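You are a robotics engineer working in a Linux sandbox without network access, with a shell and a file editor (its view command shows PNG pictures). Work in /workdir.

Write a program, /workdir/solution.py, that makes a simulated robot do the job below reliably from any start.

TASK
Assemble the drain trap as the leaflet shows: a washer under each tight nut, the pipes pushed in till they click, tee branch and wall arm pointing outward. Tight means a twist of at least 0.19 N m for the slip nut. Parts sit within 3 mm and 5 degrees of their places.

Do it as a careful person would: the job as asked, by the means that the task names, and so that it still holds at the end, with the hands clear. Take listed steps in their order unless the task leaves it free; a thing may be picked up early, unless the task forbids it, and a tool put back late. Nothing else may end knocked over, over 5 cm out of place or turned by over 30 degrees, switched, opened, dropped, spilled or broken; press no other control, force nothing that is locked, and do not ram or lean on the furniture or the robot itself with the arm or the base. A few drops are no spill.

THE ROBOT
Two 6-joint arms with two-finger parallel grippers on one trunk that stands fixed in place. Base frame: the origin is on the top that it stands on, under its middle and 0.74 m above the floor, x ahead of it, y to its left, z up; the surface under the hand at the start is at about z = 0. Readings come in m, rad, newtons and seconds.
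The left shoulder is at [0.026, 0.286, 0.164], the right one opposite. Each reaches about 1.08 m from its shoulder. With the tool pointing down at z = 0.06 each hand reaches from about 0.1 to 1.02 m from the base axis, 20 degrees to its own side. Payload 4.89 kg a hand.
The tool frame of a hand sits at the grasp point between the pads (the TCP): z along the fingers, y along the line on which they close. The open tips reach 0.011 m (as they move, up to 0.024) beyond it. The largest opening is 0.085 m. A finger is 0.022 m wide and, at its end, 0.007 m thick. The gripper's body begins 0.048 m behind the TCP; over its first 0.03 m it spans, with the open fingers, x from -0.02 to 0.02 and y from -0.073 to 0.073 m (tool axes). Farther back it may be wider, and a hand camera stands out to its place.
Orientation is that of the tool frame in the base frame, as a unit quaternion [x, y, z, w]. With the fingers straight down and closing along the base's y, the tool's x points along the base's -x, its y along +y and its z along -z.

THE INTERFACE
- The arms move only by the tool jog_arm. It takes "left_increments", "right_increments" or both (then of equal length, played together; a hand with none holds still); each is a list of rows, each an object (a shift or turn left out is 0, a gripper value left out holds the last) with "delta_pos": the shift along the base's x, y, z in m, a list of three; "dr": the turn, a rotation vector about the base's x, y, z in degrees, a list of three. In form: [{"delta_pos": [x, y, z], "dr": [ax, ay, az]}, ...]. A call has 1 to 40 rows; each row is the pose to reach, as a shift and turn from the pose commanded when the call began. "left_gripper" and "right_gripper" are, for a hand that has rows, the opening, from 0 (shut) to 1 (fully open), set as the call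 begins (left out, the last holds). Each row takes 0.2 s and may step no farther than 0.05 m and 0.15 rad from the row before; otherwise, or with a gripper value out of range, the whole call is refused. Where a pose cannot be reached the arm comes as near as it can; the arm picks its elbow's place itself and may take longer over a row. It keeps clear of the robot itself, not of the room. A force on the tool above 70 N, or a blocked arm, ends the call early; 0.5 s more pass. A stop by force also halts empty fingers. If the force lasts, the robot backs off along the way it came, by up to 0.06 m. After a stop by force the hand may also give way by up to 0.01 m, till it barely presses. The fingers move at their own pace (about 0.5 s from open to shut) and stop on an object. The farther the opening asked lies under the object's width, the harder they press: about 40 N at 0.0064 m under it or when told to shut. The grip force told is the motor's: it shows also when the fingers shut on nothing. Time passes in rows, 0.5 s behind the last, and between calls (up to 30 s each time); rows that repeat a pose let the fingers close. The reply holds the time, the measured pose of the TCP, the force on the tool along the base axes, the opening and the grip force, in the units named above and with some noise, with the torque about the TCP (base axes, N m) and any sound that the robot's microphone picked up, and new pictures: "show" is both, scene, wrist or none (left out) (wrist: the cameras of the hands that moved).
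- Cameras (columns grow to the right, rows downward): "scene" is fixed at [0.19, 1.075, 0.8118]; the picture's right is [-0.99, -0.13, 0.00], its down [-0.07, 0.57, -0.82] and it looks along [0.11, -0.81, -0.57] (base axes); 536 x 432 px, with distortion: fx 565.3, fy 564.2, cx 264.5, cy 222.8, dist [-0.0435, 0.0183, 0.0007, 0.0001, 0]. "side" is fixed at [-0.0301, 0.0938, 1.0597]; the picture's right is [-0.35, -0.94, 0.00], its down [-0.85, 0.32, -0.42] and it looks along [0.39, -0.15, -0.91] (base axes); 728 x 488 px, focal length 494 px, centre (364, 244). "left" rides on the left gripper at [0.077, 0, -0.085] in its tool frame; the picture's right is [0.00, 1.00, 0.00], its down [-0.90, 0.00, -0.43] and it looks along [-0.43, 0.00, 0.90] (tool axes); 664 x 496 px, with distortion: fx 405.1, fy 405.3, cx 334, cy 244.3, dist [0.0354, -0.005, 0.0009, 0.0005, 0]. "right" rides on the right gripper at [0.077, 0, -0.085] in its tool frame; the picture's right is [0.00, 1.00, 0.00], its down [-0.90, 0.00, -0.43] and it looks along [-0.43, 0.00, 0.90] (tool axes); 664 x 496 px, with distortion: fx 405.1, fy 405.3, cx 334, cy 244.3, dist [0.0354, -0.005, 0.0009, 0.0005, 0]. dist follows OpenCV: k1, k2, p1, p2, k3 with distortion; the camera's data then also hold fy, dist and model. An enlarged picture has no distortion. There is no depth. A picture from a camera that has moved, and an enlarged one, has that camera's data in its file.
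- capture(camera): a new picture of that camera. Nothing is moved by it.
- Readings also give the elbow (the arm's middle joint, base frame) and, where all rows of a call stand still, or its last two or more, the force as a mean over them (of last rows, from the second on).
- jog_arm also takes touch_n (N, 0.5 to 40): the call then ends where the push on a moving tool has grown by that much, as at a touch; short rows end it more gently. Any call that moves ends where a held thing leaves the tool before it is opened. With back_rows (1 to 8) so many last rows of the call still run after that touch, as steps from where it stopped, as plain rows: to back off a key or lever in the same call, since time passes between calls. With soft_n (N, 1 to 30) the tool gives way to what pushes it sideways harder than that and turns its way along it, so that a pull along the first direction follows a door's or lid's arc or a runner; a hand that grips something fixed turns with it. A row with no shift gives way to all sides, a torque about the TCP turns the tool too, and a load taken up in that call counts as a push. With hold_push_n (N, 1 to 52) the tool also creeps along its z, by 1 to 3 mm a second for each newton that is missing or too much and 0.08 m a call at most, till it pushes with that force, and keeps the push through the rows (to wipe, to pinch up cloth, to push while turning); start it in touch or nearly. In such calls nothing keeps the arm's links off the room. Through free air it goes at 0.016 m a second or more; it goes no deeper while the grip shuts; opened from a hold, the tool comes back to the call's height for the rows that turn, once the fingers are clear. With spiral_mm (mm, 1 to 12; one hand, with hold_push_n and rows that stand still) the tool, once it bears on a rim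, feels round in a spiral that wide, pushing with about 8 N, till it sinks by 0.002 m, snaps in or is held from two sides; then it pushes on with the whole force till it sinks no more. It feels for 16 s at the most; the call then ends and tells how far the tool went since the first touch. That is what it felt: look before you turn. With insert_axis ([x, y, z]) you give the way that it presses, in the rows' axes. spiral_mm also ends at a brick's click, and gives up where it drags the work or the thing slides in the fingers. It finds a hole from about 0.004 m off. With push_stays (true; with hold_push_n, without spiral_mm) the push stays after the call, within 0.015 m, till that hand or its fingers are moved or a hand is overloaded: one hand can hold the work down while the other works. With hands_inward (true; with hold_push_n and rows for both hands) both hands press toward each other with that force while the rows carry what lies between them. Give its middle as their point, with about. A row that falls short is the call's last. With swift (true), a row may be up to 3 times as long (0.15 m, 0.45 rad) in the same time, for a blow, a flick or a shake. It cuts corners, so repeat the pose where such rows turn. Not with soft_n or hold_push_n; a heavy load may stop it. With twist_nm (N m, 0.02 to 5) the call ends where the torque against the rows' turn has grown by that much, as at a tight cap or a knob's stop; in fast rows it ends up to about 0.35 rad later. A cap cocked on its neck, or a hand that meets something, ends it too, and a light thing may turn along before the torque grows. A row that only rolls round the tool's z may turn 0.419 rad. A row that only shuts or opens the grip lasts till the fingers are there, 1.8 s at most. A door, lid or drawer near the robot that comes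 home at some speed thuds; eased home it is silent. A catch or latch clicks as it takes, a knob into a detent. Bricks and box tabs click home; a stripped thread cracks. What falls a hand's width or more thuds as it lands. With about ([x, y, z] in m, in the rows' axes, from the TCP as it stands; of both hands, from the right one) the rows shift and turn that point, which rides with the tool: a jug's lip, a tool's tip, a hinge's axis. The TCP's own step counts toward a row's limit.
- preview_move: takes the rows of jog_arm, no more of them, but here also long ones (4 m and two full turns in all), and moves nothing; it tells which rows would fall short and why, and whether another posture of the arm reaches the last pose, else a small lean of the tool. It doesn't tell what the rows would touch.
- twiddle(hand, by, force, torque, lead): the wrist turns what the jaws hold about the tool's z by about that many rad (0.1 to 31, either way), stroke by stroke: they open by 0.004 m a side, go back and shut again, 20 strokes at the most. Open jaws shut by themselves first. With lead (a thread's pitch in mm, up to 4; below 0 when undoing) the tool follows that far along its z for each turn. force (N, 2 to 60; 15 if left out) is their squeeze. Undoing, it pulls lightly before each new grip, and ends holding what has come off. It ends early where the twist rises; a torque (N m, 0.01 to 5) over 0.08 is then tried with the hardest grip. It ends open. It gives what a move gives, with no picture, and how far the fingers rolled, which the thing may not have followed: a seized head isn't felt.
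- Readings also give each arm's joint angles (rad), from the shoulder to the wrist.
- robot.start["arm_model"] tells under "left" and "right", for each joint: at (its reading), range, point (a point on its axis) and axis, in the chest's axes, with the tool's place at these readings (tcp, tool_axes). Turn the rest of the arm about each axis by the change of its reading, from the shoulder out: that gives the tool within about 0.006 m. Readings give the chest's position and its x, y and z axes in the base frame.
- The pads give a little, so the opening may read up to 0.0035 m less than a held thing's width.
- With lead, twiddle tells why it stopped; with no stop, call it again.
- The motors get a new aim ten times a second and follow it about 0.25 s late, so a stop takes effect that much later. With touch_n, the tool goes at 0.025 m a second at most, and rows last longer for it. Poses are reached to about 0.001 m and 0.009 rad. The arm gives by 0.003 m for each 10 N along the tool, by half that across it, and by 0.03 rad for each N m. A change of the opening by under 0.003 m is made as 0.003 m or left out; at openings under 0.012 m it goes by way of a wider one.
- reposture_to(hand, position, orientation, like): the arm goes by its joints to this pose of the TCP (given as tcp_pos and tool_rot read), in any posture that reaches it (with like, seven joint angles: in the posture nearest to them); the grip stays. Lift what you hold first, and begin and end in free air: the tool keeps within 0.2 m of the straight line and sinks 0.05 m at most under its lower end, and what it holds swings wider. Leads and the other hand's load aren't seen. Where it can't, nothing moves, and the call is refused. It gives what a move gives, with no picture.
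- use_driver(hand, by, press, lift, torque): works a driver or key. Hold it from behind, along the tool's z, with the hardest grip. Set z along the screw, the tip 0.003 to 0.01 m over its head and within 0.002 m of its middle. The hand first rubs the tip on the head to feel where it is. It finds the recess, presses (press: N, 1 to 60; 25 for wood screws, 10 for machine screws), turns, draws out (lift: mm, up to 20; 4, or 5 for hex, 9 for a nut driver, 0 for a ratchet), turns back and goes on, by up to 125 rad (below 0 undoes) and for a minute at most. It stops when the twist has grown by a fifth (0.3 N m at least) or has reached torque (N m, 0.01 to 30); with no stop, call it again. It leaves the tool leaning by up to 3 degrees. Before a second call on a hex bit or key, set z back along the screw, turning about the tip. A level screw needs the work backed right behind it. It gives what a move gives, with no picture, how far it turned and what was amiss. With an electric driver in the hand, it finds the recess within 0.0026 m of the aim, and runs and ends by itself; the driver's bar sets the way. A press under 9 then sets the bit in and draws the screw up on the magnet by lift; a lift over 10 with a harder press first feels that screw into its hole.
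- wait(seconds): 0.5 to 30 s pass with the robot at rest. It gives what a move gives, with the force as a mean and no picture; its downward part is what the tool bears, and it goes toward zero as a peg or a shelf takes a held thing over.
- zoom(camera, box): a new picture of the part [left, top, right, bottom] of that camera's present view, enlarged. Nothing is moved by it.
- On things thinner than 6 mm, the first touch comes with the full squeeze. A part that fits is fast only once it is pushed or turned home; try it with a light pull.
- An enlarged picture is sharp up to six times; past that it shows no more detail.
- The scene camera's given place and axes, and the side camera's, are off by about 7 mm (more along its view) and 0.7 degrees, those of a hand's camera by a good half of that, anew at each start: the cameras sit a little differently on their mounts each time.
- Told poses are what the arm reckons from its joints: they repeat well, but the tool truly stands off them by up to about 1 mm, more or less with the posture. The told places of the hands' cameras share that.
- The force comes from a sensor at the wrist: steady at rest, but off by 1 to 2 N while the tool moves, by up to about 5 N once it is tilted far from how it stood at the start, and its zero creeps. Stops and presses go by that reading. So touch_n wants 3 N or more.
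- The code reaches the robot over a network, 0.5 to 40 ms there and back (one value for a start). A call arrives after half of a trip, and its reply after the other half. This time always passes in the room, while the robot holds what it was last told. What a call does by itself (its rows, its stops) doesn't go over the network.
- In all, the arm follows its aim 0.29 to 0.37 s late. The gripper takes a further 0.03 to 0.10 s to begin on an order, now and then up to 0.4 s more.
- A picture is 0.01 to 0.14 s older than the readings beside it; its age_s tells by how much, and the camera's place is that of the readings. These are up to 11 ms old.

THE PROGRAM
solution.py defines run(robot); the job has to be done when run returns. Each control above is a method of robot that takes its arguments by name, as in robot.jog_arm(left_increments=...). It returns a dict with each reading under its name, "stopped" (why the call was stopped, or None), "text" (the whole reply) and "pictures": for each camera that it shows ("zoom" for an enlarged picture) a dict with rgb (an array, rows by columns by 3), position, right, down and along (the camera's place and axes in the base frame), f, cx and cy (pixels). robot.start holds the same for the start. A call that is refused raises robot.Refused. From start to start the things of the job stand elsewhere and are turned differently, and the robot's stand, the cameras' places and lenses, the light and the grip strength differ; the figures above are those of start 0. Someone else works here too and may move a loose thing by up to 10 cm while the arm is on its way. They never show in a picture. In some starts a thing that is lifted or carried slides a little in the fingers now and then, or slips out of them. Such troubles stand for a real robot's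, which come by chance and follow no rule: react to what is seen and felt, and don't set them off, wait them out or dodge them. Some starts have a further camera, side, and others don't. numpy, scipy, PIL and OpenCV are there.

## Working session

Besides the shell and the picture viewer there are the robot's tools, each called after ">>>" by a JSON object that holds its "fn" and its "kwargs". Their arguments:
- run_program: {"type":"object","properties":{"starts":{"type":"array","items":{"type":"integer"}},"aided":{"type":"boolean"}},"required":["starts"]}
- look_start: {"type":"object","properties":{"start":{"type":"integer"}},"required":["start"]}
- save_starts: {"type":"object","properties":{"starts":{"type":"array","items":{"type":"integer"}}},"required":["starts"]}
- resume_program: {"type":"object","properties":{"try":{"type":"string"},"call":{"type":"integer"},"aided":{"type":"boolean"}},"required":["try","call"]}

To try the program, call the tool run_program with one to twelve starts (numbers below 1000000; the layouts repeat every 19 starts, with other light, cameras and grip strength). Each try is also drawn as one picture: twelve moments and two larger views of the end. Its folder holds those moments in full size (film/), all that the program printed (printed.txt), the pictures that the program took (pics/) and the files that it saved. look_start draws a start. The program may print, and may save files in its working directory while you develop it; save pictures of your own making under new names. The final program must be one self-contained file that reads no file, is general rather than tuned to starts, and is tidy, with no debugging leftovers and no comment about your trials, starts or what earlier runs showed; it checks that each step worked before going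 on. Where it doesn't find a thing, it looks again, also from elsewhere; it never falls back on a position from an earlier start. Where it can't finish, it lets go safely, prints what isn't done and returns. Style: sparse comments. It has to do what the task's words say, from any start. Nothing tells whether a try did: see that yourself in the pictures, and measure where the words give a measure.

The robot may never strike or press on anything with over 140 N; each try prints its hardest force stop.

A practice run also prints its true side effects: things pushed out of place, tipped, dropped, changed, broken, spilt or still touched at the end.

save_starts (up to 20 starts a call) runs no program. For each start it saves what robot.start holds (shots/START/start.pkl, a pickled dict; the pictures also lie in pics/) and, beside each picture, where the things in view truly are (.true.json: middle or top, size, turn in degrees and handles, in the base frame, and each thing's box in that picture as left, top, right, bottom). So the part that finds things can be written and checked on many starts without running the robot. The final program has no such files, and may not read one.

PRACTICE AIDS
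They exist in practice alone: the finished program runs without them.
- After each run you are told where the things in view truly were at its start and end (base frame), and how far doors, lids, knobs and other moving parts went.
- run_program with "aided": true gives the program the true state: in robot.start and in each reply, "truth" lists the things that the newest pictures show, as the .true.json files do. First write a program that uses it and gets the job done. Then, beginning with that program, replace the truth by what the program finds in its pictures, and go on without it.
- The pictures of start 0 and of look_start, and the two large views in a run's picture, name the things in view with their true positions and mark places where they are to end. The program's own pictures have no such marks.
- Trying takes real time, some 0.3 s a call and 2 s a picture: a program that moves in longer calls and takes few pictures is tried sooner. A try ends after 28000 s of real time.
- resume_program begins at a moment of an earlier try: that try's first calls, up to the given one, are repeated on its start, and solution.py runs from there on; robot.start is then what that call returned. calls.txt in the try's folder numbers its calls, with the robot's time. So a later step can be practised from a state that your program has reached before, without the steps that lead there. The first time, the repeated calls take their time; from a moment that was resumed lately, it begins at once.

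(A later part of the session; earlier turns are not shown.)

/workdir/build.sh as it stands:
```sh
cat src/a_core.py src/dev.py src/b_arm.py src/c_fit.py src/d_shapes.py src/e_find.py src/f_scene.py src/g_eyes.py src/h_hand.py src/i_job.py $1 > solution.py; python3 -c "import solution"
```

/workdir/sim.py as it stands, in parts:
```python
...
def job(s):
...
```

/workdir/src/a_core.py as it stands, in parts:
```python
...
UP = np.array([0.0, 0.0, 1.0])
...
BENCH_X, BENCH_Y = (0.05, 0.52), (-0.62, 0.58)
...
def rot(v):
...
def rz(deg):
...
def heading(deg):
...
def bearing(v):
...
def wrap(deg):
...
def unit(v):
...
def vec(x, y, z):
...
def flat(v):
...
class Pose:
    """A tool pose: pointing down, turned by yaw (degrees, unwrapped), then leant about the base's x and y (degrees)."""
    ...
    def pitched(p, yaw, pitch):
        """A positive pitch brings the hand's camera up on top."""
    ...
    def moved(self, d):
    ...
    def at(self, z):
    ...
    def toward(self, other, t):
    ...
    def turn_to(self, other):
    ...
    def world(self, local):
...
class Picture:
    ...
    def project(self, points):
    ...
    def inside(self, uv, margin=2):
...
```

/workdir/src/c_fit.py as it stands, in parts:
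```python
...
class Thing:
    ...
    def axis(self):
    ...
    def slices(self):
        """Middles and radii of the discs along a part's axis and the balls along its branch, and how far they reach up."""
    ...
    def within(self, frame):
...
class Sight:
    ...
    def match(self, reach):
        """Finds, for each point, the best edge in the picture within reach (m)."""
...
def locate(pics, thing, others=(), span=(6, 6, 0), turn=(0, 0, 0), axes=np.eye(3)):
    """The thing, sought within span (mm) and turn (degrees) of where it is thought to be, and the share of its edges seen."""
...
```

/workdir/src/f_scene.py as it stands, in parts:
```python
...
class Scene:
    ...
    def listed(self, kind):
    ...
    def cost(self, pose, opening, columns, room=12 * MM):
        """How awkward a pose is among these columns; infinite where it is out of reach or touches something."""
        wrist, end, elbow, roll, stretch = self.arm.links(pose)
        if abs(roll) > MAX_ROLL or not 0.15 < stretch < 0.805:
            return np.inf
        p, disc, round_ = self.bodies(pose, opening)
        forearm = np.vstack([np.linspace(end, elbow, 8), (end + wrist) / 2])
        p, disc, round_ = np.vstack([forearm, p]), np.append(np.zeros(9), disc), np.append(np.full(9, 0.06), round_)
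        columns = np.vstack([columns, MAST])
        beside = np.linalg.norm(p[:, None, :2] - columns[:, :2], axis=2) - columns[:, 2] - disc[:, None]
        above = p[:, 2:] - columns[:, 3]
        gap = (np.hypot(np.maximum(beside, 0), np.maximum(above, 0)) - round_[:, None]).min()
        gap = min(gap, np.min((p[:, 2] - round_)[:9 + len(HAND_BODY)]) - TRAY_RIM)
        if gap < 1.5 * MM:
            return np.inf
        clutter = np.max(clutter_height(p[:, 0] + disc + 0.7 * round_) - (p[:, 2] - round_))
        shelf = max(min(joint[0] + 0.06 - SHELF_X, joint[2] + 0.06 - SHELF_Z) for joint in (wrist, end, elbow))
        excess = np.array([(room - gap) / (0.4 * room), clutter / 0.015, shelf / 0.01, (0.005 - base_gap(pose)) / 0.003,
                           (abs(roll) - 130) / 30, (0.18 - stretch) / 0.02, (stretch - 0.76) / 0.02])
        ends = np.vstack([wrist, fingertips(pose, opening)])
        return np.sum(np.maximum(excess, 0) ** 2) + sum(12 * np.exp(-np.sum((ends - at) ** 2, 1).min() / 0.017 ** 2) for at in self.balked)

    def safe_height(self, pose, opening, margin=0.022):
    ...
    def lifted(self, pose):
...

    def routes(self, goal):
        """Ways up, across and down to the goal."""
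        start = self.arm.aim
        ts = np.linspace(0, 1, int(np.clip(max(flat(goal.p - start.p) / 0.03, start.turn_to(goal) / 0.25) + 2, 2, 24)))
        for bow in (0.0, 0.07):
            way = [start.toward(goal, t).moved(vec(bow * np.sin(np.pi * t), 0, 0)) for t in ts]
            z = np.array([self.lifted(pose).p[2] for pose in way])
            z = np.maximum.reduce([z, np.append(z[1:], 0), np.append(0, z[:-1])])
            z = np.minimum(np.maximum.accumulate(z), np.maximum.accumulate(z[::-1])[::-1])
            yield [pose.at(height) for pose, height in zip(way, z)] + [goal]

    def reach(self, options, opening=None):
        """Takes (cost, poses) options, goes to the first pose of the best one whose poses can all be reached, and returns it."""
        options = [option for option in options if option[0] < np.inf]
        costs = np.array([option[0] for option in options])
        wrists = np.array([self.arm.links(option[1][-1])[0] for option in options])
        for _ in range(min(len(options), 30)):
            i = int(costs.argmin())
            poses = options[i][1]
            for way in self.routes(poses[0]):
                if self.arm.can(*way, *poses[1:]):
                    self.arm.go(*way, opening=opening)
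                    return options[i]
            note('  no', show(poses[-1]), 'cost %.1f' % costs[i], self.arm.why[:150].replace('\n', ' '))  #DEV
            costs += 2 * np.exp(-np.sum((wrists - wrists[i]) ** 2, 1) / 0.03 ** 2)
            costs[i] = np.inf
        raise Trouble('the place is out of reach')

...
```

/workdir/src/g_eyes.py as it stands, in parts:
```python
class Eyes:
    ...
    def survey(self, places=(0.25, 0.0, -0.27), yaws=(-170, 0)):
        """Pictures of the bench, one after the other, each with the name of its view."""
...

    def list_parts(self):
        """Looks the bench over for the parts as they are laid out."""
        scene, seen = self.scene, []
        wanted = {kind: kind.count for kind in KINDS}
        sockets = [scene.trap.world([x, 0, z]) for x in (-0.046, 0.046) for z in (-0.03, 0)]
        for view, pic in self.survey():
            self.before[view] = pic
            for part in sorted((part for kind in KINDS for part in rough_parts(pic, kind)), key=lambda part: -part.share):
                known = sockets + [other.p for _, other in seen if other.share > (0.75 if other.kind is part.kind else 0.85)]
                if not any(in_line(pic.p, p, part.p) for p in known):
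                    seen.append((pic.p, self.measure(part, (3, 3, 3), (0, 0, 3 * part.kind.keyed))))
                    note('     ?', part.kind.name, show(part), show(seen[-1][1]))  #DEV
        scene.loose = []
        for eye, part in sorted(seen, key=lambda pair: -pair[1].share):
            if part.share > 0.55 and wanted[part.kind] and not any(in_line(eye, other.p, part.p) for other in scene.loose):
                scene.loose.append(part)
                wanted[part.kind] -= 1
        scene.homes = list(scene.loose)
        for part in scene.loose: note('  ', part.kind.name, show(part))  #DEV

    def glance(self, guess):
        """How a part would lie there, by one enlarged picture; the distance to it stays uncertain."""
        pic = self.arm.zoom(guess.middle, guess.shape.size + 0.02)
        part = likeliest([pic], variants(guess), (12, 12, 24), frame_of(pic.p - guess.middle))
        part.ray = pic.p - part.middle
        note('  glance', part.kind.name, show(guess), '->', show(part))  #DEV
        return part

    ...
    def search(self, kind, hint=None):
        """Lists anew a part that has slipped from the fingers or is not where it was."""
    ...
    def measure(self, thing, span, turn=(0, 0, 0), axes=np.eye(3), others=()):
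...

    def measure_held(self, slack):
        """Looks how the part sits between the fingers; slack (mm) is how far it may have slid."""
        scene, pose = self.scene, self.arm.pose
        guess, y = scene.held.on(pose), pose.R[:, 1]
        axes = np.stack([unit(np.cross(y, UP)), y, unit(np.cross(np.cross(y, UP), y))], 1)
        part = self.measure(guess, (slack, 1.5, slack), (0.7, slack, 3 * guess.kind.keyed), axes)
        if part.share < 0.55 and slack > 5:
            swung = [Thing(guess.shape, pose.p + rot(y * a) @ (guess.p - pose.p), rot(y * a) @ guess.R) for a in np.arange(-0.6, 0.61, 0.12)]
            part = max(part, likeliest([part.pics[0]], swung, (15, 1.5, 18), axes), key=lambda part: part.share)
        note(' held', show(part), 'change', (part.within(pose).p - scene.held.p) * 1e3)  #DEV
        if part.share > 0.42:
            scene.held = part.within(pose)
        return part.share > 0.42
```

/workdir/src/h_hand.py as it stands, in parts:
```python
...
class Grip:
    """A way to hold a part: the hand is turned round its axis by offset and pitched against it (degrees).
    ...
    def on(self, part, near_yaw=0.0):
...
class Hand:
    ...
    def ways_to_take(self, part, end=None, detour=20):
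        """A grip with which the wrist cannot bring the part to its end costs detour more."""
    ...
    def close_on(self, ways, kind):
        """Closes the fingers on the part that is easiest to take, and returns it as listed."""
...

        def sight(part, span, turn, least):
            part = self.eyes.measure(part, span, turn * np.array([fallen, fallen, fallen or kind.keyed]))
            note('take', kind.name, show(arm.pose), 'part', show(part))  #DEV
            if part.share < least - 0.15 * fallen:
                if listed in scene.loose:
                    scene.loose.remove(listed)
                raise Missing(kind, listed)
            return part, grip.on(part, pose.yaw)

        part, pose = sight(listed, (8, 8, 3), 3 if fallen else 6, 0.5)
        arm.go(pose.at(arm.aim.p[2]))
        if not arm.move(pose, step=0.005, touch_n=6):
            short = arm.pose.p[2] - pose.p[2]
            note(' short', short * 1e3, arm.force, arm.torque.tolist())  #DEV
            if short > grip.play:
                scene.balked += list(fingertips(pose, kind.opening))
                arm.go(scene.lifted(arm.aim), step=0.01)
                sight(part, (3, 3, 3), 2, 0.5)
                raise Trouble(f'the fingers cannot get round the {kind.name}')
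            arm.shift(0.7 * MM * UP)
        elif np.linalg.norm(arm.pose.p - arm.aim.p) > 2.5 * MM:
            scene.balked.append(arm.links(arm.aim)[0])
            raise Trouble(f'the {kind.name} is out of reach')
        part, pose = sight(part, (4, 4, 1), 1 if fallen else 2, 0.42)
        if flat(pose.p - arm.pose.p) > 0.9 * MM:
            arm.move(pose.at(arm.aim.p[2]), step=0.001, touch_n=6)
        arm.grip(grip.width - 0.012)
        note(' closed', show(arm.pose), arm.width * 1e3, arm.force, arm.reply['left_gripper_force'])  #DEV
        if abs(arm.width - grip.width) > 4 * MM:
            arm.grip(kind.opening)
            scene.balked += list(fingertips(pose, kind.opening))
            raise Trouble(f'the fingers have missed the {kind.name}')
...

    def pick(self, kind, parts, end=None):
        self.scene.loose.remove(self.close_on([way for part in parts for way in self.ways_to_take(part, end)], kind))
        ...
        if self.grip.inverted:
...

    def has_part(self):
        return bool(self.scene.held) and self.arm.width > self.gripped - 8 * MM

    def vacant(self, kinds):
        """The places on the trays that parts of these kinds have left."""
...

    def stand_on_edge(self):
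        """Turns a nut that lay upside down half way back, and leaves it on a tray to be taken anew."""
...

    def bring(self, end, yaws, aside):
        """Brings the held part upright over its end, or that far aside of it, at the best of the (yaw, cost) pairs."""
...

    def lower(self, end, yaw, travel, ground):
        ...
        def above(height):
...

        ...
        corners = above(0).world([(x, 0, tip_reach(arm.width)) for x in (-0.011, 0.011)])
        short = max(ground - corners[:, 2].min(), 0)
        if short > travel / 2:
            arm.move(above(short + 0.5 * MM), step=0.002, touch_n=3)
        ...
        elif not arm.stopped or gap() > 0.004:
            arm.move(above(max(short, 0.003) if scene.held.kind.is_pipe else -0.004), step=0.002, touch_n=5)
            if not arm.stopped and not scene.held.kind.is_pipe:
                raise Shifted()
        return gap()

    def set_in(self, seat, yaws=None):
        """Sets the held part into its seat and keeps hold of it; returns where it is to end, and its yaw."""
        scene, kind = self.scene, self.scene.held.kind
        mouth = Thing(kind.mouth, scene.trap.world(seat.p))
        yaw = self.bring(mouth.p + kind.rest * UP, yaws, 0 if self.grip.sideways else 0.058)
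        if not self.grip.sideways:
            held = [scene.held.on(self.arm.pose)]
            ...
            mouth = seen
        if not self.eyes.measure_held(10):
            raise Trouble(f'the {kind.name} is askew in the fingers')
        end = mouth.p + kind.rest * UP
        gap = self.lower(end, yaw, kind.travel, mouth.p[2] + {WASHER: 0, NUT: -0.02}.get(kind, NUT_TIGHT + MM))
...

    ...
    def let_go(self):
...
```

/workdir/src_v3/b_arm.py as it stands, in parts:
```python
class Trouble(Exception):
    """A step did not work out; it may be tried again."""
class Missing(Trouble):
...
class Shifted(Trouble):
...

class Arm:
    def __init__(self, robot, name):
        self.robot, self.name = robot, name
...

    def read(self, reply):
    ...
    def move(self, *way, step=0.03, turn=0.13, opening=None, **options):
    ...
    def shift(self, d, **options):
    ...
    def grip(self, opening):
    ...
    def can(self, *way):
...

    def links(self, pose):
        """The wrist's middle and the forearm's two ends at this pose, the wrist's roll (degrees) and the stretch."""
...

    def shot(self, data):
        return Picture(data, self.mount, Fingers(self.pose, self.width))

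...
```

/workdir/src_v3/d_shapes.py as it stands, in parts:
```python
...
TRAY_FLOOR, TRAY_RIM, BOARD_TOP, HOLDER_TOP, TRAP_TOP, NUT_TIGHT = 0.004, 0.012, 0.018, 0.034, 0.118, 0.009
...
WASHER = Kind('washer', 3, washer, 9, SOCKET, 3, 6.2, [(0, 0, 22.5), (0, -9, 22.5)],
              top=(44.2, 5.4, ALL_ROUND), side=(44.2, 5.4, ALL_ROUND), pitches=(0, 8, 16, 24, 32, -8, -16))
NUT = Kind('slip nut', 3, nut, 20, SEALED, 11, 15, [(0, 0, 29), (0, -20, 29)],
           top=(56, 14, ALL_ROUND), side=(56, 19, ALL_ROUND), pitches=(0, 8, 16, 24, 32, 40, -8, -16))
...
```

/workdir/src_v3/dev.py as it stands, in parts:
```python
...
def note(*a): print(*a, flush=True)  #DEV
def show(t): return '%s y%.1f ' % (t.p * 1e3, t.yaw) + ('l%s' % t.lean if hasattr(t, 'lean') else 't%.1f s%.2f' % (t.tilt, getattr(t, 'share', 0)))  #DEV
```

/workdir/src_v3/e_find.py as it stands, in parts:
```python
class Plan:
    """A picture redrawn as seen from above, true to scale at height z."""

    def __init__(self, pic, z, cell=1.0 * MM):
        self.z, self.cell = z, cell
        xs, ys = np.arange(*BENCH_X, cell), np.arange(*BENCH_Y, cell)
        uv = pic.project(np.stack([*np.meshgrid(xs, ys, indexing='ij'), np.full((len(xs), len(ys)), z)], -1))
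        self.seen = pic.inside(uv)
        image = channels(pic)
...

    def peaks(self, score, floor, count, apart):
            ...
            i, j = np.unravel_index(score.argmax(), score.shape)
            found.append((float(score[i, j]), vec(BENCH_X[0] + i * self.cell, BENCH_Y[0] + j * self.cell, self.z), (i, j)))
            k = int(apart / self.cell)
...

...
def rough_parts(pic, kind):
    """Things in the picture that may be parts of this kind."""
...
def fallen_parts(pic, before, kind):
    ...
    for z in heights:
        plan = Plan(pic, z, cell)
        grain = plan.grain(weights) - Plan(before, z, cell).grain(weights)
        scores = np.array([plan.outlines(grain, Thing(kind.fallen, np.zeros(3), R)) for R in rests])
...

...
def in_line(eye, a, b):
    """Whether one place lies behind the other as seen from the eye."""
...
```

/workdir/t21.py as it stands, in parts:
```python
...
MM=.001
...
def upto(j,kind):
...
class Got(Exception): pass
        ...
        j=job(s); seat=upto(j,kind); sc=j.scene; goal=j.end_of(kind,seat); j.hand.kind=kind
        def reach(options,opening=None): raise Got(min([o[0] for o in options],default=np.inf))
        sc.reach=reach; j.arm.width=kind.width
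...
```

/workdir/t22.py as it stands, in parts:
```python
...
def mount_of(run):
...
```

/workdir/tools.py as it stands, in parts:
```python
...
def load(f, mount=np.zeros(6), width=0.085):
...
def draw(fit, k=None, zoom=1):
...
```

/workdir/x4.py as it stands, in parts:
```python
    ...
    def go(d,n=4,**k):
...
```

View /workdir/m1.png

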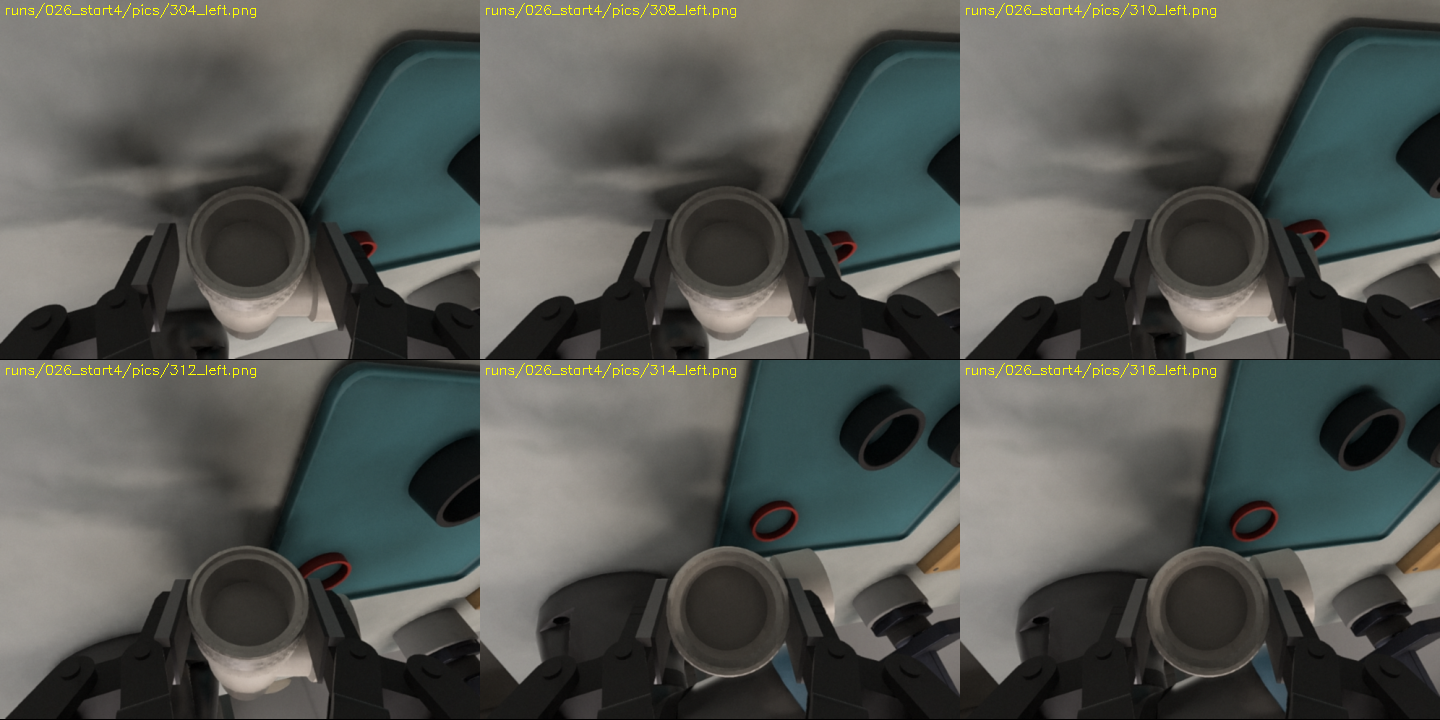

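```bash
cd /workdir && cat > t23.py <<'E'
from t22 import *
for run in ('runs/025_start1','runs/025_start4','runs/025_start9','runs/025_start2','runs/024_start0'):
    m=mount_of(run); fs=sorted(f for f in glob.glob(run+'/pics/*_left.png') if '000_' not in f)[1:7]
    pics=[load(f,m) for f in fs]; rows=[]
    for l in open(run+'/printed.txt'):
        g=re.match(r'\s+\? ([a-z ]+) \[.*\[([^\]]*)\] y(\S+) t\S+ s(\S+)',l)
        if not g or float(g[4])<0.45: continue
        k=[k for k in KINDS if k.name==g[1]][0]; t=Thing(k.shape,np.array(g[2].split(),float)*MM,rz(float(g[3])))
        sh=[locate([p],t,span=(3,3,3),turn=(0,0,2*k.keyed)).share if p.inside(p.project(t.p)) else -1 for p in pics]
        print(run[-6:],'%-9s'%k.name,np.round(t.p*1e3),g[4],' '.join('%.2f'%s if s>=0 else ' -- ' for s in sh))
    if run.endswith('1'): print([np.round(p.p,2).tolist() for p in pics])
E
python3 t23.py
```

```text
start1 washer    [220. 183.  15.] 0.95 0.67 0.80  --   --  0.78 0.39
start1 tee       [316. 272. 115.] 0.82 0.60  --   --   --   --  0.60
start1 washer    [224. 327.  14.] 0.93 0.58  --   --   --   --  0.55
start1 washer    [222. 255.  14.] 0.87 0.57 0.83  --   --  0.73 0.43
start1 slip nut  [314. 164.  22.] 0.51 0.51 0.18  --   --  0.11 0.11
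start1 tailpiece [313. 182.  90.] 0.96 0.40 0.49  --   --  0.43 0.44
start1 slip nut  [ 213. -228.   24.] 0.73  --  0.45 0.42 0.47 0.44  -- 
start1 tailpiece [ 231. -184.   92.] 0.80  --  0.43 0.09 0.08 0.19  -- 
start1 wall arm  [ 307. -215.   97.] 0.98  --  0.53 0.94 0.92 0.69  -- 
start1 wall arm  [ 335. -339.   97.] 0.48  --   --  0.55 0.47  --   -- 
start1 wall arm  [ 330. -319.   98.] 0.46  --   --  0.53 0.49  --   -- 
start1 tailpiece [ 231. -232.   92.] 1.00  --  0.12 0.46 0.17 0.20  -- 
start1 tailpiece [ 259. -358.   92.] 0.86  --   --  0.42 0.19  --   -- 
start1 tailpiece [ 245. -295.   92.] 0.93  --   --  0.41 0.07  --   -- 
start1 slip nut  [ 214. -228.   23.] 0.89  --  0.45 0.43 0.48 0.44  -- 
[[0.31, 0.27, 0.39], [0.31, 0.02, 0.39], [0.31, -0.25, 0.39], [0.22, -0.28, 0.39], [0.22, -0.01, 0.39], [0.22, 0.24, 0.39]]
start4 washer    [200. 133.  13.] 0.97 0.84 0.82  --   --  0.75 0.78
start4 tee       [291. 228. 115.] 0.93 0.82 0.70  --   --  0.61 0.83
start4 washer    [198. 206.  14.] 0.96 0.74 0.86  --   --  0.87 0.41
start4 washer    [196. 278.  14.] 0.97 0.64 0.90  --   --  0.89 0.47
start4 slip nut  [288. 109.  20.] 0.63 0.61 0.18  --   --  0.20 0.14
start4 tailpiece [293. 138.  90.] 0.99 0.53 0.52  --   --  0.54 0.55
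start4 slip nut  [ 200. -290.   23.] 0.81  --  0.56 0.48 0.66 0.72  -- 
start4 tailpiece [ 221. -234.   92.] 0.80  --  0.50 0.08 0.07 0.19  -- 
start4 wall arm  [ 295. -290.   96.] 0.99  --   --  0.90 0.95  --   -- 
start4 wall arm  [ 300. -378.   98.] 0.60  --   --  0.75 0.47  --   -- 
start4 slip nut  [ 211. -446.   25.] 0.69  --   --  0.62 0.65  --   -- 
start4 wall arm  [ 302. -405.   98.] 0.54  --   --  0.59 0.45  --   -- 
start4 slip nut  [ 205. -368.   23.] 0.92  --   --  0.52 0.61  --   -- 
start4 tailpiece [ 221. -282.   94.] 0.95  --   --  0.51 0.13  --   -- 
start4 tailpiece [ 229. -413.   91.] 0.71  --   --  0.50 0.15  --   -- 
start4 slip nut  [ 211. -447.   24.] 0.95  --   --  0.63 0.66  --   -- 
start9 tee       [321. 288. 115.] 0.88 0.88  --   --   --   --  0.81
start9 tailpiece [321. 198.  90.] 0.99 0.76 0.69  --   --  0.73 0.70
start9 washer    [228. 340.  15.] 0.94 0.73  --   --   --   --  0.78
start9 washer    [228. 196.  15.] 0.97 0.76 0.89  --   --  0.88 0.56
start9 washer    [228. 268.  15.] 0.95 0.68 0.88  --   --  0.88 0.48
start9 slip nut  [ 240. -252.   24.] 0.81  --  0.64 0.52 0.65 0.65  -- 
start9 tailpiece [ 253. -203.   92.] 0.87  --  0.52 0.08 0.07 0.18  -- 
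start9 wall arm  [ 335. -247.   96.] 0.98  --   --  0.97 0.99 0.47  -- 
start9 wall arm  [ 353. -366.   96.] 0.48  --   --  0.56 0.45  --   -- 
start9 wall arm  [ 353. -366.   96.] 0.50  --   --  0.55 0.45  --   -- 
start9 tailpiece [ 253. -252.   92.] 0.98  --   --  0.53 0.10  --   -- 
start9 slip nut  [ 263. -409.   24.] 0.95  --   --  0.53 0.68  --   -- 
start9 slip nut  [ 252. -330.   24.] 0.87  --   --  0.49 0.63  --   -- 
start2 tee       [330. 296. 115.] 0.90 0.83  --   --   --   --  0.78
start2 washer    [230. 332.  14.] 0.95 0.69  --   --   --   --  0.62
start2 washer    [254. 190.  14.] 0.97 0.68 0.84  --   --  0.85 0.57
start2 slip nut  [354. 195.  21.] 0.69 0.63 0.23  --   --  0.12 0.23
start2 washer    [242. 261.  14.] 0.89 0.56 0.91  --   --  0.87 0.42
start2 tailpiece [345. 208.  90.] 0.98 0.59 0.46  --   --  0.59 0.61
start2 slip nut  [ 242. -248.   24.] 0.78  --  0.59 0.48 0.58 0.55  -- 
start2 tailpiece [ 254. -200.   92.] 0.84  --  0.51 0.07 0.08 0.14  -- 
start2 wall arm  [ 335. -252.   96.] 0.96  --   --  0.95 1.00 0.45  -- 
start2 tailpiece [ 253. -248.   93.] 0.97  --  0.27 0.44 0.13  --   -- 
start2 slip nut  [ 246. -406.   24.] 0.92  --   --  0.48 0.62  --   -- 
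start2 slip nut  [ 243. -326.   24.] 0.89  --   --  0.43 0.53  --   -- 
start2 wall arm  [ 340. -416.   96.] 0.50  --   --  0.47 0.48  --   -- 
start2 wall arm  [233. 142.  99.] 0.45 0.36 0.21  --   --  0.20 0.47
start0 tee       [343. 284. 114.] 0.92 0.88  --   --   --   --  0.80
start0 washer    [252. 340.  14.] 0.93 0.81  --   --   --   --  0.69
start0 washer    [245. 196.  14.] 0.97 0.69 0.91  --   --  0.90 0.58
start0 slip nut  [344. 179.  21.] 0.71 0.62 0.22  --   --  0.19 0.26
start0 washer    [249. 268.  14.] 0.89 0.60 0.86  --   --  0.90 0.45
start0 tailpiece [338. 194.  90.] 0.98 0.61 0.69  --   --  0.66 0.73
start0 slip nut  [ 226. -261.   24.] 0.82  --  0.60 0.48 0.67 0.55  -- 
start0 tailpiece [ 242. -211.   91.] 0.84  --  0.49 0.06 0.07 0.24  -- 
start0 wall arm  [ 322. -250.   95.] 0.99  --   --  0.98 1.00  --   -- 
start0 wall arm  [ 347. -370.   95.] 0.51  --   --  0.58 0.46  --   -- 
start0 wall arm  [ 341. -346.   96.] 0.46  --   --  0.54 0.40  --   -- 
start0 slip nut  [ 259. -415.   23.] 0.91  --   --  0.54 0.62  --   -- 
start0 tailpiece [ 243. -260.   91.] 0.98  --   --  0.44 0.21  --   -- 
start0 slip nut  [ 243. -338.   23.] 0.88  --   --  0.44 0.60  --   -- 
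```

```bash
cd /workdir && python3 - <<'E'
import glob,re,collections,numpy as np
D=collections.defaultdict(list)
for f in sorted(glob.glob('runs/02[2-5]_*/printed.txt')):
    L=open(f).read().split('\n'); kind=None
    for i,l in enumerate(L):
        m=re.match(r'take ([a-z ]+) \[.* t(\S+) s(\S+)$',l)
        if m:
            kind=m[1]; second=L[i-1].startswith(('take',' short'))
            D[kind,'2nd' if second else '1st','fallen' if float(m[2])>20 else 'up'].append(float(m[3]))
        m=re.match(r' (held|placed|onto|seat) .* s([\d.]+)',l)
        if m: D[kind,m[1],''].append(float(m[2]))
for k in sorted(D,key=str): v=np.sort(D[k]); print(k,len(v),v[:7],'med',np.median(v))
E
```

```text
('slip nut', '1st', 'up') 68 [0.14 0.14 0.19 0.2  0.24 0.28 0.29] med 0.88
('slip nut', '2nd', 'up') 26 [0.61 0.62 0.63 0.64 0.64 0.66 0.68] med 0.82
('slip nut', 'held', '') 89 [0.72 0.72 0.72 0.72 0.73 0.73 0.73] med 0.78
('slip nut', 'onto', '') 42 [0.76 0.77 0.77 0.77 0.79 0.8  0.8 ] med 0.82
('slip nut', 'placed', '') 85 [0.27 0.48 0.74 0.74 0.76 0.76 0.77] med 0.82
('slip nut', 'seat', '') 53 [0.22 0.22 0.29 0.3  0.31 0.32 0.32] med 0.79
('tailpiece', '1st', 'fallen') 1 [0.85] med 0.85
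('tailpiece', '1st', 'up') 18 [0.08 0.21 0.89 0.91 0.92 0.92 0.92] med 0.93
('tailpiece', '2nd', 'fallen') 1 [0.9] med 0.9
('tailpiece', '2nd', 'up') 5 [0.85 0.93 0.94 0.96 0.98] med 0.94
('tailpiece', 'held', '') 21 [0.89 0.89 0.91 0.91 0.91 0.92 0.92] med 0.94
('tailpiece', 'placed', '') 11 [0.86 0.87 0.9  0.9  0.91 0.92 0.92] med 0.92
('tailpiece', 'seat', '') 10 [0.58 0.62 0.63 0.66 0.66 0.68 0.7 ] med 0.67
('tee', '1st', 'fallen') 6 [0.63 0.67 0.68 0.71 0.71 0.71] med 0.6950000000000001
('tee', '1st', 'up') 23 [0.16 0.81 0.81 0.81 0.82 0.82 0.82] med 0.86
('tee', '2nd', 'fallen') 6 [0.4  0.49 0.58 0.61 0.7  0.71] med 0.595
('tee', '2nd', 'up') 8 [0.79 0.86 0.86 0.86 0.87 0.87 0.9 ] med 0.865
('tee', 'held', '') 32 [0.25 0.26 0.38 0.4  0.44 0.49 0.5 ] med 0.75
('tee', 'placed', '') 15 [0.08 0.11 0.14 0.76 0.81 0.83 0.83] med 0.83
('tee', 'seat', '') 10 [0.63 0.67 0.7  0.77 0.78 0.8  0.83] med 0.79
('wall arm', '1st', 'fallen') 3 [0.54 0.81 0.98] med 0.81
('wall arm', '1st', 'up') 31 [0.81 0.84 0.84 0.84 0.84 0.84 0.84] med 0.98
('wall arm', '2nd', 'fallen') 3 [0.67 0.82 0.94] med 0.82
('wall arm', '2nd', 'up') 17 [0.34 0.34 0.35 0.37 0.38 0.39 0.39] med 0.39
('wall arm', 'held', '') 22 [0.6  0.61 0.63 0.63 0.64 0.67 0.68] med 0.7
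('wall arm', 'onto', '') 1 [0.75] med 0.75
('wall arm', 'placed', '') 25 [0.78 0.78 0.79 0.79 0.79 0.8  0.8 ] med 0.82
('wall arm', 'seat', '') 8 [0.76 0.77 0.77 0.77 0.82 0.84 0.84] med 0.7949999999999999
('washer', '1st', 'up') 71 [0.66 0.82 0.89 0.9  0.91 0.92 0.93] med 0.97
('washer', '2nd', 'up') 25 [0.   0.01 0.8  0.94 0.96 0.96 0.97] med 0.97
('washer', 'held', '') 93 [0.64 0.64 0.64 0.66 0.68 0.68 0.7 ] med 0.88
('washer', 'placed', '') 43 [0.83 0.86 0.86 0.86 0.88 0.88 0.88] med 0.92
('washer', 'seat', '') 50 [0.34 0.35 0.36 0.37 0.62 0.82 0.82] med 0.935
```

```bash
cd /workdir && cat > t24.py <<'E'
from t22 import *
exec(open('src/h_hand.py').read().split('class Hand')[0])
m=mount_of('runs/025_start4'); ims=[]
for n,w in (('025_start4/pics/307_zoom',.0501),('025_start4/pics/399_zoom',.0483),('025_start4/pics/401_zoom',.0483),('026_start4/pics/314_left',.0492),('026_start4/pics/310_left',.0492)):
    pic=load(f'runs/{n}.png',m,w); pose=pic.fingers.pose
    g=Grip(TEE,90,65).held; 
    if (g.R[:,0])[1]<0: g=Grip(TEE,-90,65).held
    y=pose.R[:,1]; piv=pose.world([0,0,.011])
    axes = np.stack([unit(np.cross(y, UP)), y, unit(np.cross(np.cross(y, UP), y))], 1)
    for shape in (TEE.fallen,TEE.free):
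      h=Thing(shape,g.p,g.R).on(pose); res=[]
      for a in np.arange(-30,111,10):
        R=rot(y*np.radians(a)); t=Thing(shape,piv+R@(h.p-piv),R@h.R)
        f=max((locate([pic],Thing(shape,t.p,t.R@rz(roll)),(),(10,1.5,10),(0.7,6,6),axes) for roll in (-15,0,15)),key=lambda f:f.share); res.append((f.share,a,f))
      f=max(res,key=lambda r:r[0])[2]; ax=f.within(pose).axis
      print(n[-8:],' '.join('%.2f/%d'%(s,np.degrees(np.arctan2(*(f.within(pose).axis[[0,2]]*[1,-1])))) for s,a,f in res),f.within(pose).p*1e3)
    ims.append(draw(f.fit)[0])
cv2.imwrite('m1.png',np.hstack([cv2.resize(i,(520,390)) for i in ims[:4]]))
E
python3 t24.py
```

```text
307_zoom 0.34/94 0.27/85 0.34/74 0.43/65 0.42/50 0.30/48 0.37/33 0.33/23 0.46/10 0.55/1 0.75/-7 0.62/-9 0.37/-19 0.19/-32 0.19/-41 [-5.2   0.32  1.01]
307_zoom 0.36/92 0.41/86 0.29/78 0.39/65 0.35/60 0.31/44 0.35/35 0.33/25 0.31/8 0.36/3 0.75/-6 0.30/-14 0.19/-23 0.21/-33 0.18/-44 [-4.42  0.29  0.83]
399_zoom 0.13/90 0.17/84 0.20/76 0.39/63 0.53/53 0.38/45 0.50/38 0.56/25 0.31/20 0.25/10 0.17/-2 0.14/-12 0.13/-24 0.14/-34 0.17/-45 [-6.23 -1.55 11.84]
399_zoom 0.20/92 0.24/81 0.33/73 0.38/62 0.40/53 0.44/46 0.36/32 0.47/26 0.36/15 0.23/6 0.19/-5 0.18/-12 0.17/-24 0.15/-32 0.15/-43 [-3.43 -0.1   8.8 ]
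401_zoom 0.12/93 0.11/80 0.44/65 0.40/62 0.52/55 0.47/50 0.43/34 0.54/27 0.34/19 0.27/4 0.20/-1 0.15/-12 0.12/-23 0.12/-35 0.13/-39 [-5.64 -1.69 11.28]
401_zoom 0.19/94 0.27/78 0.28/71 0.39/62 0.47/51 0.49/45 0.39/36 0.54/25 0.34/19 0.24/9 0.16/-1 0.16/-13 0.17/-19 0.17/-37 0.19/-41 [-5.98  0.31 10.89]
314_left 0.22/91 0.22/79 0.34/71 0.38/59 0.49/53 0.75/40 0.71/39 0.58/25 0.40/16 0.31/6 0.25/-3 0.21/-10 0.16/-19 0.13/-31 0.14/-43 [6.12 0.18 5.13]
314_left 0.21/90 0.29/76 0.29/71 0.34/63 0.60/50 0.71/43 0.69/38 0.50/26 0.40/19 0.27/6 0.23/-4 0.19/-15 0.16/-26 0.17/-34 0.16/-41 [7.16 0.19 3.44]
310_left 0.18/91 0.16/84 0.35/72 0.57/64 0.52/55 0.39/45 0.40/34 0.43/24 0.33/16 0.40/5 0.31/-4 0.24/-10 0.17/-24 0.17/-36 0.20/-41 [9.05 0.32 9.42]
310_left 0.27/87 0.33/76 0.53/69 0.79/63 0.46/54 0.45/65 0.30/37 0.30/27 0.33/15 0.37/9 0.23/-6 0.20/-10 0.16/-19 0.17/-37 0.18/-43 [9.6  0.13 8.1 ]
```

View /workdir/m1.png

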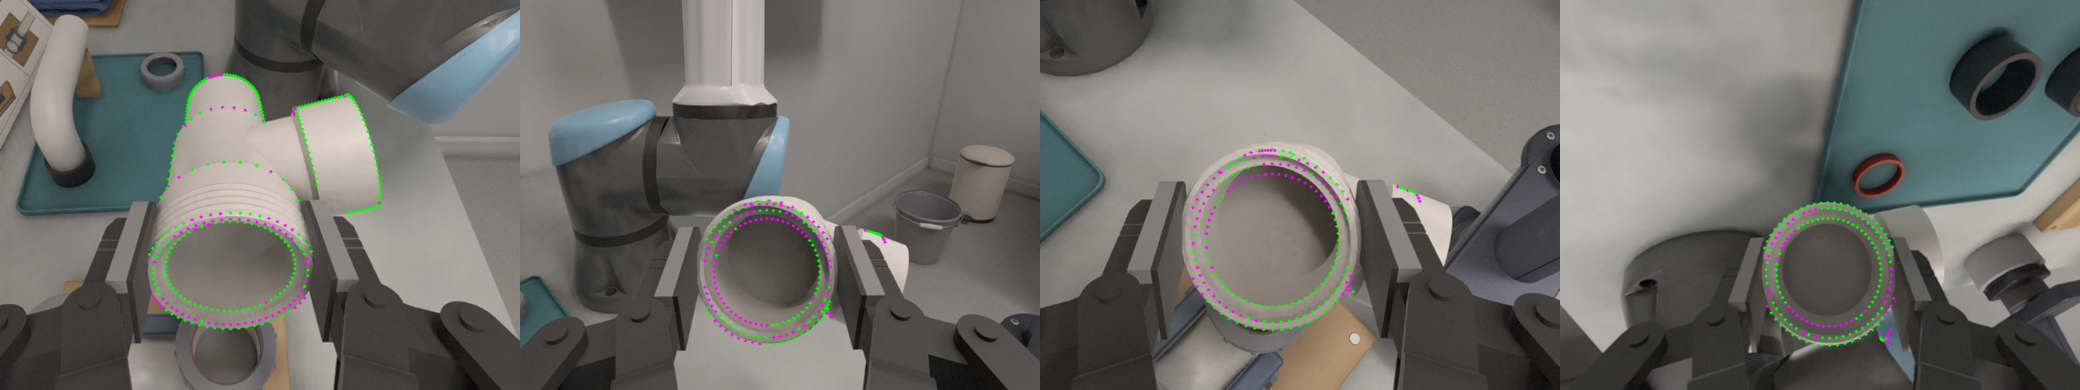

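```bash
cd /workdir && cat > ed.py <<'E'
def sub(f,a,b,n=1):
    f='src/'+f+'.py'; s=open(f).read(); assert s.count(a)>=1,(f,a); assert n==0 or s.count(a)==n,(f,a,s.count(a)); open(f,'w').write(s.replace(a,b))
def between(f,a,b,new):
    f='src/'+f+'.py'; s=open(f).read(); assert s.count(a)==1,(f,a,s.count(a)); i=s.index(a); j=s.index(b,i+1) if b else len(s); open(f,'w').write(s[:i]+new+s[j:])
E
python3 - <<'E'
from ed import *
between('b_arm','    def links(','    def shot(','')
sub('b_arm','''class Arm:
''','''class Posture:
    """How an arm stands at a tool pose: the places of its joints, the wrist's roll (degrees) and the stretch."""

    def __init__(self, arm, pose):
        z, shoulder = pose.R[:, 2], arm.shoulder
        self.wrist = wrist = pose.p - 0.242 * z
        azimuth = bearing(wrist - shoulder) + arm.side * np.degrees(np.arcsin(min(0.134 / flat(wrist - shoulder), 1)))
        across = heading(azimuth + 90)
        link = unit(np.cross(z, across))
        self.roll = pose.yaw - azimuth
        self.roll += wrap(np.degrees(np.arctan2(-link @ pose.R[:, 1], -link @ pose.R[:, 0])) - self.roll)
        self.offset = arm.side * 0.134 * across
        self.end = wrist - 0.1 * link + self.offset
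        self.stretch = np.linalg.norm(self.end - shoulder)
        along = (self.end - shoulder) / self.stretch
        c = np.clip((0.425 ** 2 + self.stretch ** 2 - 0.392 ** 2) / (2 * 0.425 * self.stretch), -1, 1)
        self.elbow = shoulder + 0.425 * (c * along + np.sqrt(1 - c * c) * np.cross(along, across))
        self.shoulder = shoulder

    def forearm(self):
        return np.vstack([np.linspace(self.end, self.elbow, 8), (self.end + self.wrist) / 2])

    def upper_arm(self):
        return np.vstack([np.linspace(self.shoulder * [1, 1, 0], self.shoulder, 5), self.shoulder - np.outer([0.4, 0.8, 1.2], self.offset),
                          np.linspace(self.shoulder, self.elbow, 9) - self.offset])


class Arm:
''')
sub('f_scene','''        wrist, end, elbow, roll, stretch = self.arm.links(pose)
''','''        posture = Posture(self.arm, pose)
        wrist, end, elbow, roll, stretch = posture.wrist, posture.end, posture.elbow, posture.roll, posture.stretch
''')
sub('f_scene','''        forearm = np.vstack([np.linspace(end, elbow, 8), (end + wrist) / 2])
        p, disc, round_ = np.vstack([forearm, p])''','''        p, disc, round_ = np.vstack([posture.forearm(), p])''')
sub('f_scene','''        return np.sum(np.maximum(excess, 0) ** 2) + sum(12 * np.exp(-np.sum((ends - at) ** 2, 1).min() / 0.017 ** 2) for at in self.balked)
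''','''        balked = sum(12 * np.exp(-np.sum((ends - at) ** 2, 1).min() / 0.017 ** 2) for at in self.balked)
        return np.sum(np.maximum(excess, 0) ** 2) + balked + self.crowding(pose)

    def crowding(self, pose):
        """How awkwardly near the held part comes to the arm's own shoulder, which the robot does not see to."""
        if not self.held:
            return 0.0
        middles, radii, _ = self.held.on(pose).slices()
        gap = np.min(np.linalg.norm(middles - Posture(self.arm, pose).upper_arm()[:, None], axis=2) - radii) - 0.07
        return max((0.02 - gap) / 0.005, 0) ** 2
''')
sub('f_scene','self.arm.links(option[1][-1])[0]','Posture(self.arm, option[1][-1]).wrist')
sub('h_hand','arm.links(arm.aim)[0]','Posture(arm, arm.aim).wrist')
between('f_scene','    def routes(','    def reach(','''    def routes(self, goal):
        """Ways up, across and down to the goal, the best first."""
        start, ways = self.arm.aim, []
        ts = np.linspace(0, 1, int(np.clip(max(flat(goal.p - start.p) / 0.03, start.turn_to(goal) / 0.25) + 2, 2, 24)))
        for bow in (0.0, 0.07, 0.13):
            way = [start.toward(goal, t).moved(vec(bow * np.sin(np.pi * t), 0, 0)) for t in ts]
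            z = np.array([self.lifted(pose).p[2] for pose in way])
            z = np.maximum.reduce([z, np.append(z[1:], 0), np.append(0, z[:-1])])
            z = np.minimum(np.maximum.accumulate(z), np.maximum.accumulate(z[::-1])[::-1])
            ways.append([pose.at(height) for pose, height in zip(way, z)] + [goal])
        return sorted(ways, key=lambda way: int(max(map(self.crowding, way))))

''')
between('g_eyes','    def list_parts(','    def glance(','''    def list_parts(self):
        """Looks the bench over for the parts as they are laid out. Each must show in two views, which tells its height."""
        scene, seen = self.scene, []
        sockets = [scene.trap.world([x, 0, z]) for x in (-0.046, 0.046) for z in (-0.03, 0)]
        for view, pic in self.survey():
            self.before[view] = pic
            for part in (part for kind in KINDS for part in rough_parts(pic, kind)):
                if not any(in_line(pic.p, p, part.p) for p in sockets) and not any(
                        other.kind is part.kind and other.share > 0.85 and flat(other.p - part.p) < 0.015 for other in seen):
                    seen.append(self.measure(part, (3, 3, 3), (0, 0, 3 * part.kind.keyed)))
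                    note('     ?', part.kind.name, show(part), show(seen[-1]))  #DEV

        def second_best(part):
            return sorted([0, 0] + [locate([pic], part, span=(3, 3, 3)).share for pic in self.before.values()])[-2]

        scene.loose = []
        ranked = sorted(((part, second_best(part)) for part in seen if part.share > 0.55), key=lambda pair: -pair[0].share - pair[1])
        for part, support in ranked:
            if support > 0.3 and len(scene.listed(part.kind)) < part.kind.count and all(flat(other.p - part.p) > 0.04 for other in scene.loose):
                scene.loose.append(part)
                note('  ', part.kind.name, show(part), '%.2f' % support)  #DEV
        scene.homes = list(scene.loose)

''')
between('g_eyes','    def measure_held(',None,'''    def measure_held(self, slack):
        """Looks how the part sits between the fingers; slack (mm) is how far it may have slid."""
        scene, pose = self.scene, self.arm.pose
        guess, y = scene.held.on(pose), pose.R[:, 1]
        axes = np.stack([unit(np.cross(y, UP)), y, unit(np.cross(np.cross(y, UP), y))], 1)
        part = self.measure(guess, (slack, 1.5, slack), (0.7, slack, 3 * guess.kind.keyed), axes)
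        least = 0.45
        if part.share < 0.6 and slack > 5:
            pivot = pose.world([0, 0, 0.011])
            swung = [Thing(guess.shape, pivot + R @ (guess.p - pivot), R @ guess.R @ rz(roll))
                     for R in (rot(y * np.radians(a)) for a in range(-90, 91, 9)) for roll in (0, -15, 15)[:1 + 2 * guess.kind.keyed]]
            best = max((locate(part.pics, other, (), (10, 1.5, 10), (0.7, 6, 6), axes) for other in swung), key=lambda other: other.share)
            if best.share > part.share + 0.06:
                part, least = best, 0.6
        note(' held', show(part), 'change', (part.within(pose).p - scene.held.p) * 1e3)  #DEV
        if part.share > least:
            scene.held = part.within(pose)
        return part.share > least
''')
between('h_hand','        def sight(part','        arm.go(pose.at(arm.aim.p[2]))','''        def sight(part, span, turn, least):
            seen = self.eyes.measure(part, span, turn * np.array([fallen, fallen, fallen or kind.keyed]))
            note('take', kind.name, show(arm.pose), 'part', show(seen))  #DEV
            if seen.share < least:
                if listed in scene.loose:
                    scene.loose.remove(listed)
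                raise Missing(kind, listed)
            part = seen if seen.share > 0.45 else part
            return part, grip.on(part, pose.yaw)

        part, pose = sight(listed, (8, 8, 3), 3 if fallen else 6, 0.35 if fallen else 0.5)
''')
sub('h_hand','sight(part, (3, 3, 3), 2, 0.5)','sight(part, (3, 3, 3), 2, 0.45)')
sub('h_hand','1 if fallen else 2, 0.42)','1 if fallen else 2, 0.25)')
between('h_hand','    def pick(','    def has_part(','''    def lift_out(self):
        """Lifts the part just taken, on a slant if it would else come up under the arm's shoulder."""
        scene, arm = self.scene, self.arm
        arm.go(arm.aim.moved(0.035 * UP), step=0.008)

        def awkwardness(top):
            return max(scene.cost(arm.aim.toward(top, t), arm.width, columns) for t in np.linspace(0.1, 1, 8)) + 20 * flat(top.p - arm.aim.p)

        if any(scene.crowding(arm.aim.toward(scene.lifted(arm.aim), t)) for t in np.linspace(0, 1, 6)):
            columns = scene.columns()
            tops = [scene.lifted(arm.aim.moved(out * heading(yaw))) for out in (0.05, 0.1, 0.16) for yaw in range(-90, 91, 30)]
            arm.go(next((top for top in sorted(tops, key=awkwardness) if arm.can(top)), arm.aim), step=0.01)

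    def pick(self, kind, parts, end=None):
        self.scene.loose.remove(self.close_on([way for part in parts for way in self.ways_to_take(part, end)], kind))
        self.lift_out()
        if self.grip.inverted:
            raise Missing(kind, self.lay_down())

''')
between('h_hand','    def stand_on_edge(','    def bring(','''    def lay_down(self):
        """Lays the held part on its side, to be taken anew, and returns it as it should lie."""
        scene, arm, held = self.scene, self.arm, self.scene.held
        columns, options = scene.columns(), []
        pitch = wrap(2 * np.degrees(np.arctan2(held.axis[2], held.axis[0]))) / 2
        places = [(home.p[:2], 0) for home in self.vacant((NUT, WASHER))]
        for place, extra in places + [((x, y), 3) for x in (0.2, 0.28, 0.36) for y in np.arange(-0.2, 0.45, 0.06)]:
            for yaw in range(-270, 180, 20):
                pose = Pose.pitched(np.zeros(3), yaw, pitch)
                pose = pose.moved(vec(*place, TRAY_FLOOR + held.kind.width / 2) - pose.world(held.middle))
                cost = extra + scene.cost(pose, arm.width, columns, 0.025) + flat(pose.p - arm.aim.p)
                if cost < np.inf:
                    options.append((cost + scene.crowding(pose.moved(0.08 * UP)), [scene.lifted(pose), pose]))
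        pose = scene.reach(options)[1][1]
        arm.move(pose.moved(0.02 * UP), step=0.005, touch_n=5) and arm.move(pose.moved(-0.008 * UP), step=0.002, touch_n=3)
        part = held.on(arm.pose)
        note(' laid', show(arm.pose), show(part), arm.stopped)  #DEV
        arm.shift(0.4 * MM * UP)
        self.let_go()
        return part

''')
sub('h_hand','''        short = max(ground - corners[:, 2].min(), 0)
''','''        short = max(ground - corners[:, 2].min(), -0.005)
''')
sub('h_hand','''            arm.move(above(max(short, 0.003) if scene.held.kind.is_pipe else -0.004), step=0.002, touch_n=5)
            if not arm.stopped and not scene.held.kind.is_pipe:
                raise Shifted()
''','''            if arm.move(above(short if self.kind.is_pipe else -0.004), step=0.002, touch_n=5) and (short < -0.004 or not self.kind.is_pipe):
                gap()
                raise Shifted()
''')
sub('h_hand','''        scene, kind = self.scene, self.scene.held.kind
        home = home or''','''        scene, kind = self.scene, self.scene.held.kind
        if self.grip.sideways or self.grip.inverted:
            return self.eyes.search(kind, self.lay_down())
        home = home or''')
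E
bash build.sh; cat > t25.py <<'E'
from t21 import *
j=job(4); sc=j.scene; upto(j,S.TEE)
g=S.Grip(S.TEE,90,65); sc.held=g.held; j.arm.width=.05
p=S.Pose([.2656,.3749,.0363],188.4,(-19.3,20.5))
for g in (S.Grip(S.TEE,90,65),S.Grip(S.TEE,-90,65)):
  sc.held=g.held; print(g.held.on(p).yaw,[round(sc.crowding(p.moved(S.UP*z)),1) for z in np.arange(0,.2,.02)])
E
python3 t25.py
```

```text
101.70463030701156 [0, 0, 0, np.float64(11.1), np.float64(44.6), np.float64(92.6), np.float64(139.4), np.float64(160.3), np.float64(140.3), np.float64(93.8)]
-78.29536969298844 [0, 0, 0, np.float64(11.1), np.float64(44.6), np.float64(92.6), np.float64(139.4), np.float64(160.3), np.float64(140.3), np.float64(93.8)]
```

```bash
cd /workdir && python3 - <<'E'
from ed import *
sub('e_find','''    def __init__(self, pic, z, cell=1.0 * MM):
        self.z, self.cell = z, cell
        xs, ys = np.arange(*BENCH_X, cell), np.arange(*BENCH_Y, cell)
        uv = pic.project(np.stack([*np.meshgrid(xs, ys, indexing='ij'), np.full((len(xs), len(ys)), z)], -1))
''','''    def __init__(self, pic, z, cell=1.0 * MM, margin=0.0):
        self.cell = cell
        xs, ys = np.arange(BENCH_X[0] - margin, BENCH_X[1] + margin, cell), np.arange(*BENCH_Y, cell)
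        self.places = np.stack([*np.meshgrid(xs, ys, indexing='ij'), np.full((len(xs), len(ys)), z)], -1)
        uv = pic.project(self.places)
''')
sub('e_find','vec(BENCH_X[0] + i * self.cell, BENCH_Y[0] + j * self.cell, self.z)','self.places[i, j]')
sub('e_find','''        plan = Plan(pic, z, cell)
        grain = plan.grain(weights) - Plan(before, z, cell).grain(weights)''','''        plan = Plan(pic, z, cell, 0.1)
        grain = plan.grain(weights) - Plan(before, z, cell, 0.1).grain(weights)''')
sub('h_hand','''            raise Missing(kind, self.lay_down())
''','''            raise Missing(kind, self.lay_down())
        if self.grip.sideways:
            self.arm.go(self.scene.lifted(self.arm.aim))
            self.eyes.measure_held(10)
''')
sub('h_hand','''        if not self.eyes.measure_held(10):
            raise Trouble(f'the {kind.name} is askew in the fingers')
''','''        axis = scene.held.axis
        if not self.eyes.measure_held(10) or axis @ scene.held.axis < np.cos(np.radians(12)):
            raise Trouble(f'the {kind.name} is askew in the fingers')
''')
E
sed -i 's/^SEED, ODDS = .*/SEED, ODDS = 1, (1, 1, 1, 1, 1)/' x3.py && bash build.sh x3.py; sed -n '/^def _job_init/,$p' x3.py | head -8
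```

```text
def _job_init(self, robot):
    _init(self, robot); self.arm.job = self
    rng = np.random.default_rng(int(robot.start['pictures']['left']['rgb'].sum()) + SEED)
    for kind, p in zip(KINDS, ODDS):
        if rng.random() < p: PLAN[kind] = [int(rng.integers(0, kind.count)), int(rng.uniform(6, 62))]
    note('PLAN', {k.name: v for k, v in PLAN.items()})
def _slip(self, poses, opening=None, **options):
    job = getattr(self, 'job', None); held = job and job.scene.held
```

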